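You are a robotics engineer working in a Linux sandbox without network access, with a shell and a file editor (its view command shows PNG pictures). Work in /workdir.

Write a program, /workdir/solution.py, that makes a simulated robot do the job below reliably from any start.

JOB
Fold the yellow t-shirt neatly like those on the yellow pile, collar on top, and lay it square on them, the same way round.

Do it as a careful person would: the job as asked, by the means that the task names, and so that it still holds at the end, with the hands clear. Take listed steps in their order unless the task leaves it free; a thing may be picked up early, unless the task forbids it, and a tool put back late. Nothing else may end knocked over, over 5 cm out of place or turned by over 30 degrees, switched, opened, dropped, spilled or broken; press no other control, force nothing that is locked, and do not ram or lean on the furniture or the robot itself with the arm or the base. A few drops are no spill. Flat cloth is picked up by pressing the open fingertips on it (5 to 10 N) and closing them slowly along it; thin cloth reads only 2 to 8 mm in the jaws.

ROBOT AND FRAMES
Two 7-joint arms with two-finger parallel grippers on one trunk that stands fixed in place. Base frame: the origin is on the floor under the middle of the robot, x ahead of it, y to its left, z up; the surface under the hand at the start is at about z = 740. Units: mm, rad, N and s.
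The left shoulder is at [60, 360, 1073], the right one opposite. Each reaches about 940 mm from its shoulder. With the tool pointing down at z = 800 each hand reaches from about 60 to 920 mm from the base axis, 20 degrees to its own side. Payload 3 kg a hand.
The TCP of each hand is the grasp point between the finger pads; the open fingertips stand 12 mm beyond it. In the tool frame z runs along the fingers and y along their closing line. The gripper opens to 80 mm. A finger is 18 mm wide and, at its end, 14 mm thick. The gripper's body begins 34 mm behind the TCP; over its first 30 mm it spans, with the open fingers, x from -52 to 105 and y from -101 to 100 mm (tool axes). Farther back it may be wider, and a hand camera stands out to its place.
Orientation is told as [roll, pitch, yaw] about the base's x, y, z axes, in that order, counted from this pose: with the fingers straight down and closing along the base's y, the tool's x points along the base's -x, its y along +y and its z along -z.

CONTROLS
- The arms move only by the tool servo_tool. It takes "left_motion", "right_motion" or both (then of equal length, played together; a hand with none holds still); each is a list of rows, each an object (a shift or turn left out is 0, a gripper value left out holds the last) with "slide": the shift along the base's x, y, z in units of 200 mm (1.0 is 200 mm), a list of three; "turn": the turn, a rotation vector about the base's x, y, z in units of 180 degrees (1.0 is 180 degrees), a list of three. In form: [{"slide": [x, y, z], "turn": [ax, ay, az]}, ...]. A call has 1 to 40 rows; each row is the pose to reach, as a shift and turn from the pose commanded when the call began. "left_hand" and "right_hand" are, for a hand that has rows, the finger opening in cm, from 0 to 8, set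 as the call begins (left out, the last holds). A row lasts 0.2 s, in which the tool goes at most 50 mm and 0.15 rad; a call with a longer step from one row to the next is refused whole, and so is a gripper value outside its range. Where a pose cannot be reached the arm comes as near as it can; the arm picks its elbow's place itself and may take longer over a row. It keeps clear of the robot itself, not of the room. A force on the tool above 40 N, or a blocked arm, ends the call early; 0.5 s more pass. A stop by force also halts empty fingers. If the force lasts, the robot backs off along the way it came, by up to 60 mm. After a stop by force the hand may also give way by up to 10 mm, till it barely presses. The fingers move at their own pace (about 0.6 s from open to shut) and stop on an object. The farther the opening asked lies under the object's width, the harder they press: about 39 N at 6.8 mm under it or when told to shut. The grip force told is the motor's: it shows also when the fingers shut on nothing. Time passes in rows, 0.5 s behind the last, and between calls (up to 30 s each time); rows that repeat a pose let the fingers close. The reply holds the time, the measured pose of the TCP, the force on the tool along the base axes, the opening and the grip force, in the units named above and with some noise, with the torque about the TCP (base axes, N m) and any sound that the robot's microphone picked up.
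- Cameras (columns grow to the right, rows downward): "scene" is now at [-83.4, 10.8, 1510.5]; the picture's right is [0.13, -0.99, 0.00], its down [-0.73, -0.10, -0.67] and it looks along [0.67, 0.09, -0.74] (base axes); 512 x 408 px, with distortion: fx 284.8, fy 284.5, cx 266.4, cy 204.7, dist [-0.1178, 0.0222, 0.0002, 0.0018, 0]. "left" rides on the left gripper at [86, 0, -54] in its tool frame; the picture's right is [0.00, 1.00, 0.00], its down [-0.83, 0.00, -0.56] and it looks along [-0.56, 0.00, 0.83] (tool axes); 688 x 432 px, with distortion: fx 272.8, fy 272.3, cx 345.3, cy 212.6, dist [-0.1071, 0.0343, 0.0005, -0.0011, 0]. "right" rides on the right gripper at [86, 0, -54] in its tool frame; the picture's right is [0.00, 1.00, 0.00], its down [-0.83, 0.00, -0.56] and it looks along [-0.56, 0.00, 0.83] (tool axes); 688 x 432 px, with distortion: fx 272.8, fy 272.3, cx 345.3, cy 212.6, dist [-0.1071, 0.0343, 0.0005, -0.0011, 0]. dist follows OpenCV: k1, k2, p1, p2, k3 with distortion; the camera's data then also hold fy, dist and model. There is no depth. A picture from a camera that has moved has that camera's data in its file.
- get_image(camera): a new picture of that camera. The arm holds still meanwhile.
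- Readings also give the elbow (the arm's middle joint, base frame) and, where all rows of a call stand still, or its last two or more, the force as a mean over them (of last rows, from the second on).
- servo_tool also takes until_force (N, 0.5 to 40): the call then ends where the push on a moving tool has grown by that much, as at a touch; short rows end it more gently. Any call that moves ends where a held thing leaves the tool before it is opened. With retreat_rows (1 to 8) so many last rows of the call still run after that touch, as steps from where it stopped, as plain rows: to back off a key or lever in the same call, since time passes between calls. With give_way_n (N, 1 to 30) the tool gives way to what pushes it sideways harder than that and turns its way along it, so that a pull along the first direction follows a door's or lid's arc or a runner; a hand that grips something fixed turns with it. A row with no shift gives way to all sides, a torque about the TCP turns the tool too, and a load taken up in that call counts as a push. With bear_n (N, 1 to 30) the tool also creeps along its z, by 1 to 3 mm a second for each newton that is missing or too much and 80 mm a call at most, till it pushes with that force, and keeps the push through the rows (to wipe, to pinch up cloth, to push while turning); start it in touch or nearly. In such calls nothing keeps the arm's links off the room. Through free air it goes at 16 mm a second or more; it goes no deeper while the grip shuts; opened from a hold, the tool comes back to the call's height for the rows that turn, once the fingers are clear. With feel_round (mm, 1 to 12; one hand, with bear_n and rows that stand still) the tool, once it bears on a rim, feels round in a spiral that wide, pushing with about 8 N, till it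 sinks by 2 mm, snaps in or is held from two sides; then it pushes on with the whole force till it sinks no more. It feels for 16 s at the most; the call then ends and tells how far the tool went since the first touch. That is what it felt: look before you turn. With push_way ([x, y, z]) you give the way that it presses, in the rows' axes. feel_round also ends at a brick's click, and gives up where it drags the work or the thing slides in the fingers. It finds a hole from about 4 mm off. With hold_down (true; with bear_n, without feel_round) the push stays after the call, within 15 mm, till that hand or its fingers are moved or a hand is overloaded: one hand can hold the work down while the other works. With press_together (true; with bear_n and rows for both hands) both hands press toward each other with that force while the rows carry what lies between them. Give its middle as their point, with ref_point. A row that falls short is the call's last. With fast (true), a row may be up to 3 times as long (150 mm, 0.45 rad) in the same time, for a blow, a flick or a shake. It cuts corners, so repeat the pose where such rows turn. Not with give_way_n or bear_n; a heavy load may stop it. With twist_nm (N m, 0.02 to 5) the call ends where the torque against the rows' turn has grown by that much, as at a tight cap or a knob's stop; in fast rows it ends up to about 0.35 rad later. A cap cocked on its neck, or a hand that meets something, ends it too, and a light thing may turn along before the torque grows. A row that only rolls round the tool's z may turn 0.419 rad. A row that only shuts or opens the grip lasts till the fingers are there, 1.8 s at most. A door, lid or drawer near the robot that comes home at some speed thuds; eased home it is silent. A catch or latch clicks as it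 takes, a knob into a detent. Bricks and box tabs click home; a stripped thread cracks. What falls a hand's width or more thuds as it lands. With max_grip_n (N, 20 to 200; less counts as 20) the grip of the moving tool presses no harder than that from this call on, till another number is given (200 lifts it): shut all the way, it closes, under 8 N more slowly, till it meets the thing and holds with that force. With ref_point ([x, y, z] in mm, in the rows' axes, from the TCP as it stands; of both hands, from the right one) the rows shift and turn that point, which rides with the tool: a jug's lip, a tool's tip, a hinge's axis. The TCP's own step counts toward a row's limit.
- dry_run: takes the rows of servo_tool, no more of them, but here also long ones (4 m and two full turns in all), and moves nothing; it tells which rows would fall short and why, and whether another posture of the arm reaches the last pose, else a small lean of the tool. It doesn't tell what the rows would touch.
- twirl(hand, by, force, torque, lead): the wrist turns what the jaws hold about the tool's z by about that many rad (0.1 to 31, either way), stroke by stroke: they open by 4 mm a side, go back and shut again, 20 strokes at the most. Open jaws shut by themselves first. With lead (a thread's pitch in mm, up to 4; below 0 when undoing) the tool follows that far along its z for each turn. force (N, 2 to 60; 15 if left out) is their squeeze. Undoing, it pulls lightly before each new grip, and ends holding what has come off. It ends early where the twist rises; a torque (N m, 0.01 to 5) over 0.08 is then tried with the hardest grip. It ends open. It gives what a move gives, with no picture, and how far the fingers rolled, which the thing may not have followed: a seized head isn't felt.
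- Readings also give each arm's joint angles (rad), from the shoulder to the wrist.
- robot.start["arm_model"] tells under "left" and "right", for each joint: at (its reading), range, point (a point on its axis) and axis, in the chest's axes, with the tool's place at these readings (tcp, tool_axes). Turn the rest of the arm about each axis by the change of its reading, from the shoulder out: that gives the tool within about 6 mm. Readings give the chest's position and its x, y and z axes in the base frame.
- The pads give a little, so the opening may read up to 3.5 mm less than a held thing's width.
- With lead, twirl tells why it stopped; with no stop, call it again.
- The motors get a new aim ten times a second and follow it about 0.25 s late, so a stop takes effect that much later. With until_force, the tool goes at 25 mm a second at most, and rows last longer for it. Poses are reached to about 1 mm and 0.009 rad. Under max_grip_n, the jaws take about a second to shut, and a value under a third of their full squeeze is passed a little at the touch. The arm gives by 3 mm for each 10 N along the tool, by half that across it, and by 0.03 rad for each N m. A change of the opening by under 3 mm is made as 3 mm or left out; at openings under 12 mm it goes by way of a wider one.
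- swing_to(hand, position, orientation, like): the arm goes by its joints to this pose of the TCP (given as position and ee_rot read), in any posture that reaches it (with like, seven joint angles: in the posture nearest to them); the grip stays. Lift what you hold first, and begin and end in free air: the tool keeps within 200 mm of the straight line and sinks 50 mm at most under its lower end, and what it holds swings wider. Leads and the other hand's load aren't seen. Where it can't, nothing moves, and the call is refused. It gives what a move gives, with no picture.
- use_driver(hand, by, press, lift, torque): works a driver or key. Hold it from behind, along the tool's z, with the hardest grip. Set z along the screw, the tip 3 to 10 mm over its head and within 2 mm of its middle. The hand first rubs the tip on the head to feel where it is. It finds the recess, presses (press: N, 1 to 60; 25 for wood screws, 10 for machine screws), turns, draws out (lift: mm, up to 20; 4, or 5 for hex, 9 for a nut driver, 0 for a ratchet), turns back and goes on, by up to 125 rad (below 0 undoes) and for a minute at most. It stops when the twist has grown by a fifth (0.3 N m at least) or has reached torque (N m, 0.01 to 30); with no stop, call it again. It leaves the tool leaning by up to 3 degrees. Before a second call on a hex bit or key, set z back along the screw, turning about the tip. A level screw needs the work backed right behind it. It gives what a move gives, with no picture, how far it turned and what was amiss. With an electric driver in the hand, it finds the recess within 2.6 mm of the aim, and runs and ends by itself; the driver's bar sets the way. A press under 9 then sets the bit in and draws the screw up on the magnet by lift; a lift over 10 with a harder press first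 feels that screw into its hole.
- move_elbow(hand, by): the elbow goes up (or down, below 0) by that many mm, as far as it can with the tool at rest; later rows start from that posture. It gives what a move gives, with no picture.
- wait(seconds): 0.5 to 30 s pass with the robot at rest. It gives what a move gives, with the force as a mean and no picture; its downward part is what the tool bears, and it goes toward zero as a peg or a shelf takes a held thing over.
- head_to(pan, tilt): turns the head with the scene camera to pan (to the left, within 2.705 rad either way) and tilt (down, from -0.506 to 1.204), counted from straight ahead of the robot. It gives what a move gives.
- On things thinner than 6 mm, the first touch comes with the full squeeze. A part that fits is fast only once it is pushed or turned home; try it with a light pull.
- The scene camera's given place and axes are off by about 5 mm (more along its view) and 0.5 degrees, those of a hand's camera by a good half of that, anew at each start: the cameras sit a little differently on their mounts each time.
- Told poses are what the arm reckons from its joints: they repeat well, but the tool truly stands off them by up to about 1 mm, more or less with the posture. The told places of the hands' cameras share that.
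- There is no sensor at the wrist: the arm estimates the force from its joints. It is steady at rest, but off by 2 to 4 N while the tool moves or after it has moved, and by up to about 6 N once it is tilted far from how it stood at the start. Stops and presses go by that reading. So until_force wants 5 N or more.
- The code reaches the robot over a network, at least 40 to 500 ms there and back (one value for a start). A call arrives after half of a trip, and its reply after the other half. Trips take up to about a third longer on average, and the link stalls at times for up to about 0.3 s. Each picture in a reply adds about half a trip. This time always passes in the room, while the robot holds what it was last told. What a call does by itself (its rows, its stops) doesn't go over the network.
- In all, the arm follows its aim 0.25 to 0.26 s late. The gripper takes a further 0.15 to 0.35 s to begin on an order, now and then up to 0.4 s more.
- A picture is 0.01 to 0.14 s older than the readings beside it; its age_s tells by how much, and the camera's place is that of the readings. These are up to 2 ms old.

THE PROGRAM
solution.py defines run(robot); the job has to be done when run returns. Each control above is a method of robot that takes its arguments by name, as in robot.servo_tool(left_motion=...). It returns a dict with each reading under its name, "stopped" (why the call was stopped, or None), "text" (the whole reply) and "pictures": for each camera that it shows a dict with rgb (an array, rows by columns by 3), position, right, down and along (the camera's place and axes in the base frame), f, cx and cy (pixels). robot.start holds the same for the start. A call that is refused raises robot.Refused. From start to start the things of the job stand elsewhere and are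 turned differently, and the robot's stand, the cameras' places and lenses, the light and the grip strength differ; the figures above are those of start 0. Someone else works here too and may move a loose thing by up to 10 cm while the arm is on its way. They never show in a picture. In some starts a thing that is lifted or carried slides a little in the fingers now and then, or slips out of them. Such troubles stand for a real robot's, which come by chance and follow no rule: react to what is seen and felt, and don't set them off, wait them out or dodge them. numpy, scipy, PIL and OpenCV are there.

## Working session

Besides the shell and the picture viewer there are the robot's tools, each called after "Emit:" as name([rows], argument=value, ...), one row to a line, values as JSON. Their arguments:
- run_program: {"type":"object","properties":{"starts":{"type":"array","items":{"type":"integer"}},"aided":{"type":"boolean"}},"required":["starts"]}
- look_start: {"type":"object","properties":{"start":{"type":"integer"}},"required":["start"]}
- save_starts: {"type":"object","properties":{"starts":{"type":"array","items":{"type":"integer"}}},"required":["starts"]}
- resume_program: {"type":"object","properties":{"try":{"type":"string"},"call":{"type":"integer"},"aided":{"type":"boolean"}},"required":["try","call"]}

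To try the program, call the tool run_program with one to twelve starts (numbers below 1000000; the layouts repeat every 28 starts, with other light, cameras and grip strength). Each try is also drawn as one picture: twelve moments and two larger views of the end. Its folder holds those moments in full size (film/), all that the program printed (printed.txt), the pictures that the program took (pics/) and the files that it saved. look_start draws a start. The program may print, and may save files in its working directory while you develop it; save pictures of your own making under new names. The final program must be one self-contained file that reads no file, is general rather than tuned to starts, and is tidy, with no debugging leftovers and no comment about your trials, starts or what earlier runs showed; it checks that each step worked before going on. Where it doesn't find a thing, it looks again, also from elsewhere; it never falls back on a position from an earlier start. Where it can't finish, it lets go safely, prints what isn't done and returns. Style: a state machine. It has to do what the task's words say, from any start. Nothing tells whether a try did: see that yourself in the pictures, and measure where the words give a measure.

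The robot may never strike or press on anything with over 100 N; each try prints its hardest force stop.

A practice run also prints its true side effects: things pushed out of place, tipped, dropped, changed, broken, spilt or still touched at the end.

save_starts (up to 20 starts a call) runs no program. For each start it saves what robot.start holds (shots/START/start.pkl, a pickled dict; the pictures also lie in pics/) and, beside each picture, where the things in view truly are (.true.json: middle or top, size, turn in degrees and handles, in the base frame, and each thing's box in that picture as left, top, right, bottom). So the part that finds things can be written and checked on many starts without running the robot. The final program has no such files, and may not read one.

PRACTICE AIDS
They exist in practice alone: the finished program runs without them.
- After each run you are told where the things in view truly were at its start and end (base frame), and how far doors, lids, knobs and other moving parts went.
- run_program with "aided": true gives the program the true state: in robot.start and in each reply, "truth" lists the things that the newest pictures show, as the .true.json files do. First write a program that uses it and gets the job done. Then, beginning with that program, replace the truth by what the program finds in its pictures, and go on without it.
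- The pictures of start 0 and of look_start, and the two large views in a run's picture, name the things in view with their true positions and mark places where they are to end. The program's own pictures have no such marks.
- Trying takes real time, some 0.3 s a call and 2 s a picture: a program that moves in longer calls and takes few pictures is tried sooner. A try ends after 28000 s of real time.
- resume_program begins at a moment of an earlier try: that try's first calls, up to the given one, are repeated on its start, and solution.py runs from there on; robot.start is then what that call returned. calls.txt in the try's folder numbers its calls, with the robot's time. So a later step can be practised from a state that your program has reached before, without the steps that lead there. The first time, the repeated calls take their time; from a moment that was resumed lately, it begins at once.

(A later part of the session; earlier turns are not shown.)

```bash
cd /workdir && sed -n 900,1405p shirt.py
```

```text
        self.carry([stage(hang + 20, hang + 45)], rest=3)
        self.carry([stage(hang + 10, hang), stage(hang / 2 + 10, hang / 2), stage(45, 50), stage(0, 27)], step=35)
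        self.let_go(HANDS)
        self.lies_around = end - LENGTH / 2 * drag
        return span

    def take_and_lay(self, hold, hang, most):
        """Pinch with both hands and lay the shirt out; where they crowd, the nearer one goes first and makes way."""
        arms, pinches = self.arms, hold.pinches
        points = {h: pinches[h].point for h in HANDS}
        near, room = crowding(points)
        if room > 135:
            self.pinch(pinches, 38)
        else:
            far = OTHER[near]
            arms.park(far)
            self.pinch({near: pinches[near]}, 38)
            arm, turned = points[near] - points[far], 0
            while crowding(points)[1] < 180 and abs(turned) < 70:
                turned -= 3 * SIDE[near]
                points[near] = points[far] + 0.94 * np.linalg.norm(arm) * toward(heading(arm) + turned)
            arms.move({near: [(arms.position(near) + [0, 0, 50], None),
                              reaching(near, at(points[near], TABLE + 70), arms.yaw(near) + turned, least=15)]})
            self.pinch({far: pinches[far]}, 38)
        self.lay_out(hold.end, hold.line, {h: pinches[h].end_yaw for h in HANDS}, hang, most)

    def swing_over(self, ends, yaws, rises):
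        """Carry each hand in an arc to its end point, the fingers trailing more and more."""
        arms, ways = self.arms, {}
        for hand, end in ends.items():
            start, first = arms.position(hand), arms.yaw(hand)
            back = heading(start - end)
            lean = leaning(hand, end, yaws[hand], back, 35)[1] * reaching(hand, end, yaws[hand])[1].inv()
            ways[hand] = []
            for t in np.linspace(0, 1, 11)[1:]:
                share = (1 - np.cos(np.pi * t)) / 2
                point = start + (end - start) * share
                point[2] = max(point[2], TABLE + 15 + rises[hand] * np.sin(np.pi * t))
                yaw = first + (yaws[hand] - first) * share
                ways[hand].append(leaning(hand, point, yaw, back, np.degrees(lean.magnitude()) * share))
            note("lean", hand, "%.0f" % np.degrees(lean.magnitude()))  # dev
        arms.move(ways, step=30, rest=1)

    def slide_basket(self, goal):
        """Take the basket by its right wall and slide it to this frame."""
        arms, hand = self.arms, "left"

        def pose(frame, z):
            return at(frame.world([self.basket_width / 2 - 6, 0]), z), attitude(frame.angle)

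        for _ in range(4):
            basket = self.basket
            if np.linalg.norm(basket.origin - goal.origin) < 18 and abs(wrap(basket.angle - goal.angle, 180)) < 8:
                return
            arms.move({hand: [pose(basket, z) for z in (RIM + 70, RIM + 20, RIM - 16)]}, grip={hand: 56})
            arms.stay([hand], grip={hand: 0})
            if arms.now[hand + "_finger_gap"] > 1.5:
                self.basket_away = True
                arms.move({hand: [pose(basket, RIM - 14), pose(goal, RIM - 14), pose(goal, RIM - 16)]}, step=25)
            self.let_go([hand], 56)
            self.find_basket(goal.origin)
        raise Setback("the basket would not slide")

    # ---- states: getting the shirt flat

    def survey(self):
        """Find the table's edges, the pile, the basket and the shirt in it; after a setback, from elsewhere."""
        arms, aside = self.arms, (0, 50, -50)[self.setbacks % 3]
        arms.move({"left": [self.viewpoint("left", (540 + aside, 180), 520)],
                   "right": [self.viewpoint("right", (540 + aside, -330), 520)]}, grip={h: 80 for h in HANDS}, rest=1)
        plan = self.shot("right").plan(TABLE)
        table = nearest(blobs(plan.table, 100000), (600, -200), "table")
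        self.near = np.median([GRID[:, j, 0][table[:, j]].min() for j in np.flatnonzero(table.any(0))])
        self.top = (GRID[..., 0] > self.near + 3) & (GRID[..., 0] < self.near + 700)
        self.top &= GRID[..., 1] > GRID[table][:, 1].min()
        things = [GRID[mask].mean(0) for mask in blobs(plan.cloth & self.top, 8000)]
        if len(things) < 2:
            raise Setback("the shirt and the pile were not both found")
        heap, pile = max(things, key=lambda p: p[1]), min(things, key=lambda p: p[1])
        arms.move({"left": [self.viewpoint("left", heap, 450 + aside)],
                   "right": [self.viewpoint("right", pile, 400 + aside)]}, rest=1)
        self.measure_pile(self.shot("right"), pile)
        shot = self.shot("left")
        table = nearest(blobs(shot.plan(TABLE).table & self.top, 50000), heap, "table")
        self.left_edge = np.median([GRID[i, :, 1][table[i]].max() for i in np.flatnonzero(table.any(1))])
        self.top &= GRID[..., 1] < self.left_edge + 20
        arms.play["left"] = np.interp(self.left_edge, [470, 570], [0.45, 1.1])
        self.slant, self.duck_yaw, self.duck_lean = (10, 0, 55) if self.near < 440 else (3, 45, 60)
        self.measure_basket(shot, heap)
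        self.heap = GRID[self.shirt_in(shot.plan(RIM + 15))].mean(0)
        note("near", self.near, "left", self.left_edge, "heap", self.heap.round())  # dev
        return self.pick_up

    def pick_up(self):
        """Lift the shirt out of the basket, after a last look from close by."""
        arms, hand = self.arms, "left"
        seen = GRID[self.shirt_in(self.look(hand, self.heap, 330).plan(RIM + 15))].mean(0)
        note("heap shift", (seen - self.heap).round())  # dev
        if not self.lifted and np.linalg.norm(seen - self.heap) > 30:
            raise Setback("the shirt has been moved")
        arms.move({hand: [reaching(hand, at(self.heap, z), 0) for z in (RIM + 80, RIM + 8 - 11 * self.misses)]})
        if not arms.close([hand]):
            self.misses = min(self.misses + 1, 3)
            raise Setback("the grip in the basket caught nothing")
        self.lifted, self.regrasps, self.hem_hands, self.misses = True, [], set(), 0
        arms.move({hand: [reaching(hand, at(self.heap, 1150), 0, least=10)]})
        return self.shake_out

    def shake_out(self):
        """Pass the shirt from hand to hand by its lowest point till it hangs between two far corners."""
        arms = self.arms
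        holder = min(arms.holding)
        hand = OTHER[holder]
        top = np.array([560, -20, 1450] if holder == "left" else [590, -190, 1450])
        if abs(arms.now["head pan, tilt"][1] - 0.5) > 0.05:
            arms.call("head_to", pan=-0.1, tilt=0.5)
        arms.move({holder: [(top, sideways(holder, -50))],
                   hand: [((top[0], top[1] + SIDE[hand] * 280, 1170), sideways(hand))]}, grip={hand: 80}, rest=2)
        if holder == "right" and not self.room_made:
            return self.make_room
        if len(self.regrasps) > 6:
            return self.put_down
        if forced("put"): return self.put_down  # dev
        tip, ahead = self.lowest_point(holder)
        tip[2] += 12 * self.misses
        arms.move({hand: [(tip - 100 * ahead, None), (tip + (12 + 6 * min(self.misses, 2)) * ahead, None)]})
        if not arms.close([hand]):
            arms.move({hand: [(tip - 200 * ahead, None)]}, grip={hand: 80}, pause=3)
            self.misses = (self.misses + 1) % 5
            return self.shake_out if self.misses else self.put_down
        self.misses = 0
        self.regrasps.append(hand)
        self.hem_hands = {self.regrasps[0]}
        self.span = np.linalg.norm(tip - arms.position(holder))
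        note("regrasp", len(self.regrasps), hand, "length %.0f" % self.span)  # dev
        if len(self.regrasps) >= 3 and self.span > 425 or len(self.regrasps) >= 4 and self.span > 350:
            return self.find_corner
        reach = max(0.4 * self.span, 70)
        arms.move({h: [((top[0], -70 + SIDE[h] * reach, 1300), sideways(h, -45))] for h in HANDS})
        arms.stay([holder], rows=4, grip={holder: 80})
        return self.shake_out

    def make_room(self):
        """Slide the emptied basket to the table's left edge."""
        self.find_basket(self.basket.origin)
        self.basket_home = self.basket_home or self.basket
        self.slide_basket(Frame((self.basket.origin[0], min(self.left_edge, 500) - self.basket_width / 2 - 10), 0))
        self.room_made = True
        return self.shake_out if self.arms.holding else self.search

    def find_corner(self):
        """Lay the shirt down as a triangle, keep the hem's corner and take the triangle's tip."""
        arms, half = self.arms, 0.445 * self.span
        x = max(self.near + 10, 420)
        y = -50 - SIDE[self.regrasps[0]] * (x - 420)
        arms.move({h: [((560, y + SIDE[h] * 0.9 * half, 1250), sideways(h, -40)),
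                       reaching(h, (x + 270, y + SIDE[h] * half, 1080), -80 * SIDE[h], least=20)]
                   for h in HANDS}, rest=2)
        arms.move({h: [reaching(h, (x + dx, y + SIDE[h] * half, z), -85 * SIDE[h], least=6)
                       for dx, z in ((230, 1010), (40, 830), (0, 795))] for h in HANDS}, step=35)
        arms.call("head_to", pan=-0.15, tilt=0.8)
        points = GRID[self.shirt_in(self.shot("scene").plan(TABLE + 8))]
        apex = (points[points[:, 0] > points[:, 0].max() - 45][:, 1].mean() - y) / half
        keeper = self.regrasps[0]
        if self.span > 425 and apex * SIDE[keeper] < -0.15:
            keeper = OTHER[keeper]
        hand, self.hem_hands = OTHER[keeper], {keeper}
        note("hem hand", keeper, "apex at %.2f" % apex)  # dev
        self.let_go([hand], 60)
        shot = self.look(hand, (x + 150, y + SIDE[hand] * 20), 400, -60 * SIDE[hand])
        spot, outward = self.spot_on_edge(self.shirt_in(shot.plan(TABLE + 8)), hand)
        yaw = easy_yaw(hand, spot) + wrap(heading(outward) - 90 - easy_yaw(hand, spot), 180)
        self.pinch({hand: Pinch(0, spot, yaw, self.low_pose(hand, spot, yaw)[1], yaw)}, 36, thickness=8)
        end = np.array([np.clip(self.near + 60, 420, 500), -50])
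        span = self.lay_out(end, 90, {h: -85 * SIDE[h] for h in HANDS}, 390, 340)
        self.expected = [0] if span < 300 else [100 * SIDE[hand]]
        self.holds = []
        return self.inspect

    def spot_on_edge(self, mask, hand):
        """Where `hand` can pinch the far edge that runs from the other hand, and the way out of the cloth there."""
        held = self.arms.position(OTHER[hand])[:2]
        points = GRID[mask] - held
        distance = np.linalg.norm(points, axis=1)
        angle = np.degrees(np.arctan2(points[:, 0], points[:, 1] * SIDE[hand]))
        edge = angle[(distance > 150) & (distance < 300)].max(initial=0)
        if not 10 < edge < 120:
            raise Setback("the shirt does not lie as a triangle")
        on_edge = (distance > 100) & (distance < 310) & (distance * np.radians(edge - angle) < 22)
        corner = points[on_edge][distance[on_edge].argmax()]
        along = unit(corner)
        outward = perp(along) * -SIDE[hand]
        spot = held + along * max(np.linalg.norm(corner) - 35, 200)
        while np.linalg.norm(spot - shoulder(hand)[:2]) > 815 and np.linalg.norm(spot - held) > 180:
            spot -= 5 * along
        band = np.abs((GRID[mask] - spot) @ along) < 8
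        note("corner edge %.0f" % edge, (held + corner).round())  # dev
        return spot + outward * (((GRID[mask][band] - spot) @ outward).max() - 6), outward

    def inspect(self):
        """See how the shirt lies and choose what it needs next."""
        plan = self.look("right", self.lies_around).plan(TABLE + 6)
        mask = self.shirt_in(plan)
        score, guess = search_outline(mask, plan.red & mask, self.expected, ~self.top)
        self.shirt = shirt = Spread(mask, guess)
        self.face_up = area(plan.red & mask) > 300
        note("inspect %.0f up %d" % (score, self.face_up), shirt)  # dev
        shoulders = np.linalg.norm(shirt.shoulder(1) - shirt.shoulder(-1))
        stuck = len(self.holds) > 8 or self.holds[-2:] == ["shoulders"] * 2 and shirt.overlap < 0.7
        if score < (1000 if self.holds else 800) or shoulders < 190 or stuck:
            return self.pick_corner
        last = None if self.face_up or not self.holds else self.holds[-1]
        flat = shirt.is_flat(strict=self.holds.count("hem") < 2 and not self.out_of_time(TIME_TO_REDO))
        flat = flat and not (last == "hem" and forced("flat"))  # dev
        if last == "hem" and flat and abs(wrap(shirt.angle + 97)) < 25:
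            shirt.centre_on_collar()
            self.folds = []
            return self.fold_side
        if last == "shoulders" and shirt.overlap > 0.7 and abs(wrap(shirt.angle - 180)) < 50:
            return self.take_hem
        return self.take_shoulders

    def pick_corner(self):
        """Lift the shirt off the table by the point that looks most like a corner of its hem."""
        mask = self.shirt.mask
        depth = distance_map(mask)
        rim = (depth < -11) & (depth > -15) & (GRID[..., 0] > self.near + 25)
        points, costs = GRID[rim], 300 * squareness(mask)[rim]
        costs += np.maximum(np.min([np.linalg.norm(points - shoulder(h)[:2], axis=1) for h in HANDS], 0) - 780, 0)
        spot = points[np.argmin(costs + 20 * self.cramped(points))]
        inward = heading(GRID[mask][np.linalg.norm(GRID[mask] - spot, axis=1) < 60].mean(0) - spot)
        pinches = {h: self.plan_pinch(h, spot, inward, 0.3) for h in HANDS}
        hand = min(HANDS, key=lambda h: pinches[h].cost + (h == "left") * (40 - max(spot[1], 0) / 2))
        self.lift(hand, pinches[hand], 44, 12)
        if self.shirt.local(spot)[1] < LENGTH / 2:
            self.regrasps, self.hem_hands = [hand], {hand}
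        return self.shake_out

    def take_shoulders(self):
        """Lay the shirt out by its shoulders, on its face; if it would end face up, first lay it along the table.

        From there the hands can take the shoulders the other way round.
        """
        spots = [self.shirt.shoulder(side) for side in (-1, 1)]
        along = self.holds[-1:] == ["along"]
        hold = self.plan_hold(spots, np.array([max(self.near + 70, 420), -50]), 90, 1.0, 300 if along else 110)
        if hold.ends_face_up and not along:
            hold = self.plan_hold(spots, self.trail_end(160, 360, 170), 180 - self.slant, 1.0, 0)
        if hold.cost > 350:
            return self.pick_corner
        self.hem_hands = set()
        self.take_and_lay(hold, 345, 2 * SHOULDER + 70)
        self.holds.append("shoulders" if hold.line == 90 else "along")
        self.expected = [180 if hold.line == 90 else 85]
        return self.inspect

    def take_hem(self):
        """Lay the shirt out by its hem, along the table, ready for folding."""
        spots = [self.shirt.hem(side) for side in (-1, 1)]
        hold = self.plan_hold(spots, self.trail_end(143, 400, 228), 180 - self.slant, 0.6, 400)
        if hold.cost > 350:
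            return self.take_shoulders
        self.hem_hands = set(HANDS)
        self.take_and_lay(hold, 390, 340)
        self.holds.append("hem")
        self.expected = [-90]
        return self.inspect

    # ---- states: folding and stacking

    def fold_side(self):
        """Fold the nearer side in, or else the other one, by the hem's corner and the sleeve."""
        shirt, opening, edges = self.shirt, 34, FOLD_EDGES.copy()
        side = -self.folds[0] if self.folds else 1 if shirt.u[0] < 0 else -1
        places = shirt.world(shirt.inner)
        allowed = (places[:, 0] > self.near + 14) & (np.linalg.norm(places - shoulder("right")[:2], axis=1) < 835)
        spots = [shirt.hem(side), shirt.corner([0.8 * side, 0.6], shirt.inner[allowed])]
        closing = shirt.angle + 90
        pinches = {h: self.plan_pinch(h, shirt.world(spot), closing, 2.0) for h, spot in zip(HANDS, spots)}
        askew = {h: wrap(pinches[h].yaw + 90 - closing, 180) for h in HANDS}
        if self.folds:
            edges -= 0.5 * self.fold_error(-side)
        # A pinch that has to turn straight on its way twists the flap and so takes up cloth.
        edges += 0.25 * np.abs([askew[h] for h in HANDS])
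        crease = np.column_stack([side * (edges - [14, 4]), FOLD_LEVELS])
        outward = -side * perp(unit(crease[1] - crease[0]))
        note("side", side, np.round(spots).tolist(), edges.round())  # dev
        self.hem_hands = {"left"}
        self.pinch(pinches, opening)
        ends, rises = {}, {}
        for h, spot in zip(HANDS, spots):
            flap = (spot - crease[0]) @ outward
            end = shirt.world(spot - (2 * flap - opening / 2 - 10) * outward)
            ends[h], rises[h] = at(end, TABLE + 42 + 5 * len(self.folds)), 0.85 * flap
        self.swing_over(ends, {h: pinches[h].yaw - askew[h] for h in HANDS}, rises)
        self.let_go(HANDS, 24, -side * 25 * shirt.u)
        self.folds.append(side)
        self.cuff = shirt.local(ends["right"])
        return self.check_side

    def fold_error(self, side):
        """How much farther out than planned a folded edge lies, at the hem and at the sleeve."""
        levels = np.arange(40, 341, 20)
        line = np.polyfit(levels, [self.shirt.edge(side, level) for level in levels], 1)
        return np.polyval(line, FOLD_LEVELS) - FOLD_EDGES

    def check_side(self):
        """Pat the sleeve down and measure the fold."""
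        shirt, side = self.shirt, self.folds[-1]
        self.arms.park("left")
        self.pat(shirt, self.cuff + np.array([[-15, -25], [-15, 5], [12, -10]]) * [side, 1], TABLE + 22)
        shirt.see(self.shirt_in(self.look("right", shirt.world([0, LENGTH / 2]), 420).plan(TABLE + 8)))
        note("edges", [round(shirt.edge(s, v)) for s in (-1, 1) for v in (30, 200, 320, 370)], "error", self.fold_error(side).round())  # dev
        if len(self.folds) == 1:
            crooked = (np.abs(self.fold_error(side)) > [26, 20]).any()
            return self.start_over if self.must_redo(["the first fold is off"] * int(crooked)) else self.fold_side
        self.strip = Block(shirt.mask, shirt.angle)
        note("strip", self.strip)  # dev
        fits = 146 < shirt.width(200) < 178 and 163 < shirt.width(320) < 205 and self.strip.length > 375
        fits = fits and not forced("strip")  # dev
        return self.start_over if self.must_redo(["the side folds are off"] * (not fits)) else self.fold_in_half

    def fold_in_half(self):
        """Fold the hem's end over onto the collar's end."""
        strip, hand = self.strip, "right"
        self.hem_level = 2 * strip.length - 476
        end = strip.world([0, self.hem_level])
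        pinch = self.plan_pinch(hand, strip.world([0, 16]), strip.angle, 2.0, end)
        self.hem_hands = set()
        self.pinch({hand: pinch}, 56, thickness=14, scoop=strip.angle)
        self.swing_over({hand: at(end, TABLE + 52)}, {hand: pinch.end_yaw}, {hand: 145})
        self.let_go([hand], 44, 35 * strip.v)
        return self.check_packet

    def check_packet(self):
        """Pat the hem down and compare the folded shirt with those on the pile."""
        strip, pile = self.strip, self.pile
        self.pat(strip, [0, self.hem_level] + np.array([[0, 10], [-32, -5], [32, -5], [0, -40]]), TABLE + 30)
        self.shirt.see(self.shirt_in(self.look("right", strip.world([0, 0.75 * strip.length]), 360).plan(TABLE + 16)))
        self.packet = packet = Block(self.shirt.mask, strip.angle)
        note("packet", packet)  # dev
        tests = {"it is too narrow or too wide": not -16 < packet.width - pile.width < 22,
                 "it is too short or too long": not -20 < packet.length - pile.length < 16,
                 "it is not square": packet.sticks_out > 14 or packet.fill < 0.9}
        return self.start_over if self.must_redo([flaw for flaw, found in tests.items() if found]) else self.stack

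    def stack(self):
        """Lift the folded shirt by the middle of its fold and trail it onto the pile, which turns it front up."""
        arms, packet, hand = self.arms, self.packet, "right"
        self.find_pile()
        pile = self.pile
        hang = packet.local(GRID[packet.mask])[:, 1].max() - 14
        end = pile.world([-3, 21 + (pile.length - packet.length) / 2])
        turned = wrap(pile.angle - packet.angle + 180)
        pinch = self.plan_pinch(hand, packet.world([0, 14]), packet.angle, 3.0, end, turned)
        self.hem_hands = set()
        self.pinch({hand: pinch}, 56, thickness=26, scoop=packet.angle)
        arms.move({hand: [reaching(hand, at(pinch.point + along * hang * packet.v, TABLE + 15 + up * hang), pinch.yaw)
                          for along, up in ((0.15, 0.35), (0.4, 0.75), (0.75, 1.0), (0.8, 1.35))]}, step=30)
        self.shot("scene")  # dev

        def pose(along, height, lean=0):
            return leaning(hand, at(end + along * pile.v, PILE_TOP + height), pinch.yaw + turned, pile.angle, lean)

        arms.move({hand: [pose(hang + 22, hang + 45)]}, step=30, rest=4)
        self.shot("scene")  # dev
        arms.move({hand: [pose(hang + 12, hang - 5), pose(45, 65, 30), pose(0, 32, 30)]}, step=20, rest=1)
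        self.let_go([hand], 40, -20 * pile.v)
        return self.check_pile

    def check_pile(self):
        """Pat and smooth the shirt on the pile and see whether it lies as it should."""
        self.flaws = self.flaws_on_pile()
        if CRUMPLED not in self.flaws:
            spots = [(0, 28), (-45, 30), (45, 30), (30, 120), (-30, 120), (-30, 170), (30, 170)]
            self.pat(self.pile, spots, PILE_TOP + 26)
            self.smooth(self.pile, (45, 105, 165), PILE_TOP + 26)
            self.flaws = self.flaws_on_pile()
        if self.must_redo(self.flaws):
            return self.take_off
        self.stacked = True
        return self.return_basket

    def return_basket(self):
        """Slide the basket back to where it stood."""
        if self.basket_away:
            self.find_basket(self.basket.origin)
            self.slide_basket(self.basket_home)
            self.basket_away = False
        return None

    # ---- states: after a setback

    def start_over(self):
        """Lift a badly folded shirt by its collar, so that it falls open."""
        shirt = self.shirt
        spot = shirt.world(shirt.corner([0, 1], shirt.inner[np.abs(shirt.inner[:, 0]) < 25]))
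        self.lift("right", self.plan_pinch("right", spot, shirt.angle, 0.3), 44, 14)
        return self.shake_out

    def take_off(self):
        """Lift the shirt off the pile again."""
        spot = self.pile.world([0, (0.65, 0.35, 0.5)[self.setbacks % 3] * self.pile.length])
        self.lift("right", self.plan_pinch("right", spot, self.pile.angle + 90, 0.3), 50, 36, PILE_TOP)
        return self.shake_out

    def put_down(self):
        """Lower the hanging shirt onto the free middle of the table."""
        hand = min(self.arms.holding)
        x, side = max(self.near + 200, 560), SIDE[hand]
        self.arms.park(OTHER[hand])
        self.arms.move({hand: [reaching(hand, (x, -60 + side * y, z), -60 * side, least=10)
                               for y, z in ((-80, 1230), (80, TABLE + 70))]})
        self.let_go([hand], 80)
        return self.search

    def search(self):
        """Look for the shirt in the basket and on the table; failing that, it lies on the pile."""
        self.holds, self.expected = [], []
        plan = self.look("left", self.basket.origin - [0, 60], 420).plan(RIM)
        inside = blobs(plan.cloth & (self.to_basket < -58), 1200)
        if inside:
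            self.heap = GRID[inside[0]].mean(0)
            return self.pick_up
        if not self.room_made:
            return self.make_room
        for y in (-100, -400):
            plan = self.look("right", (self.near + 280, y), 520).plan(TABLE + 15)
            found = blobs(plan.cloth & self.top & (self.to_pile > 60), 5000)
            if found:
                self.lies_around = GRID[found[0]].mean(0)
                return self.inspect
        return self.take_off

    def recover(self):
        """Bring the hands up and apart; go on with the shirt if one still holds it, else look for it."""
        arms = self.arms
        if len(arms.holding) == 2:
            arms.stay(["left"], rows=4, grip={"left": 60})
        free = [h for h in HANDS if h not in arms.holding]
        arms.move({h: [(arms.position(h) + [0, 0, 8], None)] for h in HANDS}, grip={h: 56 for h in free}, rest=3)
        apart = max(320 - np.linalg.norm(arms.position("left") - arms.position("right")), 0) / 2
        ways = {}
        for h in HANDS:
            x, y, z = arms.position(h) + [0, SIDE[h] * apart, 0]
            ways[h] = [((x, y, max(z, TABLE + 150)), None),
                       reaching(h, (max(x, 520), y, max(z, 1000)), arms.yaw(h), least=15)]
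        arms.move(ways)
        for hand in free:
            arms.park(hand)
        return self.go_on()

    def go_on(self):
        """The state to go on with after a setback."""
        if self.out_of_time() or self.stacked:
            return self.put_down if self.arms.holding else self.return_basket
        if not self.lifted:
            return self.survey
        if self.again:
            return self.again
        if not self.arms.holding:
            return self.search
        self.regrasps = list(self.arms.holding & self.hem_hands)
        return self.shake_out if self.setbacks % 4 else self.put_down

    def step(self, state):
        """Run one state and give the next; a step that failed before it gripped anything is tried once more."""
        ending = (self.recover, self.put_down, self.check_pile, self.return_basket)
        repeatable = (self.fold_side, self.check_side, self.fold_in_half, self.check_packet, self.stack,
                      self.check_pile)
        if self.out_of_time() and state not in ending:
            state = self.recover
        grips = self.arms.grips
        note("STATE", state.__name__)  # dev
        if STOP and self.arms.now["time"] > STOP: return None  # dev
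        try:
            return state()
        except (Setback, self.arms.robot.Refused, ValueError, IndexError, TypeError, cv2.error) as trouble:
            print("Setback in %s: %s." % (state.__name__, trouble))
            note("SETBACK", trouble if isinstance(trouble, Setback) else __import__("traceback").format_exc())  # dev
        self.setbacks += 1
        if state != self.recover:
            untouched = self.arms.grips == grips and state in repeatable
            self.again = state if untouched and state != self.again else None
        return self.recover if self.setbacks < MOST_SETBACKS + 4 else None

    def finish(self):
        """Leave nothing in the hands and tell what is not done."""
        for hand in sorted(self.arms.holding):
            self.arms.call("servo_tool", **{hand + "_motion": [{}] * 4, hand + "_hand": 8})
        if not self.stacked:
            print("Not done: the shirt does not lie folded on the pile.")
        elif self.flaws:
            print("Not done: the shirt lies on the pile, but %s." % " and ".join(self.flaws))
        else:
            print("Done: the shirt lies folded and square on the pile, collar on top.")
        if self.basket_away:
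            print("Not done: the basket is not back in its place.")


def run(robot):
    job = Job(robot)
    state = job.survey
    while state:
        state = job.step(state)
    job.finish()
```

```bash
cd /workdir && ls runs | tail -5; ls runs/018* | head -20; d=$(ls -d runs/018*/*164* 2>/dev/null | head -1); echo $d; cat show.sh; cat brief.py
```

```text
018_start167
018_start169
018_start170
018_start172
018_start173
runs/018_start154:
calls.txt
film
film.png
log.txt
pics
printed.txt
solution.py

runs/018_start155:
calls.txt
film
film.png
log.txt
pics
printed.txt
solution.py

runs/018_start157:
calls.txt

#!/bin/bash
# show.sh RUN START lo hi
awk -v lo=$3 -v hi=$4 '/^\[/{n=substr($1,2,length($1)-2)+0} n>=lo && n<=hi && !/^  PIC/' runs/$1_start$2/log.txt | sed -E 's/real=[0-9]+ //; s/ SHORT time.*/ SHORT/; s/ like=\[[^]]*\]//; s/ orientation=\[[^]]*\]//' | cut -c1-${5:-330}; echo
import sys,re,glob
run=sys.argv[1]; n=int(sys.argv[2]) if len(sys.argv)>2 else 900
for d in sorted(glob.glob(f'runs/{run}_start*'),key=lambda s:int(s.split('start')[1])):
    if len(sys.argv)>3 and d.split('start')[1] not in sys.argv[3:]: continue
    out=[];t=0;pic=-1
    for l in open(d+'/log.txt'):
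        m=re.match(r'\[(\d+)\] t=([\d.]+)',l)
        if m:
            t=float(m[2]); c=m[1]
            if 'STOP' in l and 'until_force' not in l: out.append('STOP@'+c)
            if 'SHORT' in l: out.append('SHORT@'+c)
        if l.startswith('  PIC'): pic=int(l.split()[1])
        if l.startswith('# '):
            l=l[2:].strip()
            if l.startswith('STATE'): out.append(f'|{l[6:]}@{t:.0f}/p{pic+1}' if 'shake' not in l else '.')
            elif l.startswith(('pinch','near ','corner','VARIANT','basket','pair','shoulders','hem hand','pile')) and not l.startswith('near fold'): pass
            elif l.startswith('regrasp'): w=l.split(); out.append(w[2][0]+w[4])
            else: out.append(l.replace('SETBACK','!!').replace('the ','').replace('overlap ','').replace('face_up','up'))
    print(d.split('start')[1]+':',' '.join(out)[:n]); print()
```

```bash
cd /workdir && grep -n -A14 "SETBACK" runs/018_start164/log.txt | grep -v "  PIC" | cut -c1-220 | head -40; ./show.sh 018 161 112 120
```

```text
115:# SETBACK Traceback (most recent call last):
116-  File "/workdir/shirt.py", line 1376, in step
117-    return state()
118-  File "/workdir/shirt.py", line 1070, in find_corner
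119-    spot, outward = self.spot_on_edge(self.shirt_in(shot.plan(TABLE + 8)), hand)
120-                    ~~~~~~~~~~~~~~~~~^^^^^^^^^^^^^^^^^^^^^^^^^^^^^^^^^^^^^^^^^^^
121-  File "/workdir/shirt.py", line 1097, in spot_on_edge
122-    return spot + outward * (((GRID[mask][band] - spot) @ outward).max() - 6), outward
123-                             ~~~~~~~~~~~~~~~~~~~~~~~~~~~~~~~~~~~~~~~~~^^
125-    return umr_maximum(a, axis, None, out, keepdims, initial, where)
126-ValueError: zero-size array to reduction operation maximum which has no identity
127-
128-# STATE recover
129-[70] t=105.5 real=1043  left_hand=5.6 L(549,6,1080) g56.0 F(1,-1,-2) R(420,-253,802) g1.5 F(1,2,-1) E (203,279,1355) (192,-327,1370) Q 0.34,0.28,0.35,1.66,-0.16,1.38,-0.32 0.22,0.17,0.04,2.84,-0.13,0.03,-1.10
[112] t=224.6  right_hand=8.0 L(470,345,1200) g35.9 F(-1,0,2) R(548,-100,1141) g79.8 F(-0,-3,-1) E (-11,358,1392) (156,-316,1382) Q 0.00,-0.47,0.03,2.22,0.01,1.40,-0.33 0.30,0.07,0.16,1.77,0.06,1.45,0.46
[113] t=224.6 get_image camera=right L(470,345,1200) g35.9 F(-1,0,2) R(548,-100,1141) g79.8 F(-0,-3,-1) E (-11,358,1392) (156,-316,1382) Q 0.00,-0.47,0.03,2.22,0.01,1.40,-0.33 0.30,0.07,0.16,1.77,0.06,1.45,0.46
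# inspect 1534 up 0 Spread(668,112 a-101.1 ov0.94 top1 hem [-144.    1.] [140.   2.] cuff [-181.  339.] [181. 346.] area 139)
# STATE fold_side
# side 1 [[135.0, 1.0], [178.0, 346.0]] [65. 91.]
# pinch left [531. 137.] cost 2 yaw -101 pitch -2 end -101
# pinch right [ 424. -194.] cost 2 yaw 79 pitch -2 end 79
[114] t=228.7  left_hand=3.4 right_hand=3.4 L(531,138,760) g32.9 F(0,-1,2) R(424,-194,759) g33.8 F(0,-2,-1) E (278,283,1303) (236,-290,1339) Q 0.30,0.53,0.12,2.29,-0.08,0.32,-1.27 0.35,0.36,0.07,2.68,0.01,0.08,-0.98
[115] t=230.0  bear_n=8 L(531,137,755) g32.9 F(-1,-2,6) R(425,-194,755) g33.6 F(-2,-3,12) E (281,281,1300) (240,-286,1335) Q 0.30,0.55,0.12,2.29,-0.09,0.30,-1.27 0.37,0.38,0.05,2.68,0.00,0.05,-0.97
[116] t=235.6  bear_n=8 left_hand=0.0 right_hand=0.0 L(532,137,755) g3.9 F(0,1,8) R(426,-193,755) g3.0 F(1,-1,9) E (281,281,1300) (241,-288,1335) Q 0.30,0.55,0.11,2.29,-0.09,0.30,-1.26 0.36,0.38,0.06,2.67,0.00,0.06,-0.98
# lean left 32
# lean right 32
[117] t=238.6   L(665,97,778) g3.9 F(1,4,-1) R(568,-240,778) g3.0 F(-1,-2,-1) E (362,247,1125) (320,-334,1269) Q 0.33,1.16,0.12,0.96,-0.05,1.59,-1.33 0.07,0.67,0.09,1.87,0.21,1.12,-1.37
[118] t=240.9  left_hand=2.4 right_hand=2.4 L(688,92,810) g23.7 F(1,1,0) R(593,-244,813) g23.9 F(-0,-3,-1) E (362,238,1049) (317,-337,1273) Q 0.36,1.39,0.10,0.44,-0.04,1.88,-1.35 0.06,0.66,0.09,1.79,0.19,1.22,-1.35 SHORT
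# SETBACK a hand fell short of its goal
# STATE recover
[119] t=242.0 move_elbow hand=left by=8.322887793158754 L(687,92,810) g23.7 F(2,1,0) R(593,-244,813) g23.9 F(-0,-2,-1) E (362,238,1050) (317,-337,1273) Q 0.36,1.39,0.10,0.44,-0.04,1.88,-1.35 0.06,0.66,0.09,1.79,0.19,1.22,-1.35
[120] t=243.4  left_hand=5.6 right_hand=5.6 L(688,93,818) g55.9 F(2,3,-0) R(593,-243,821) g55.9 F(-1,-3,-1) E (362,238,1047) (314,-338,1277) Q 0.36,1.40,0.10,0.41,-0.04,1.90,-1.35 0.06,0.64,0.09,1.79,0.19,1.23,-1.35
```

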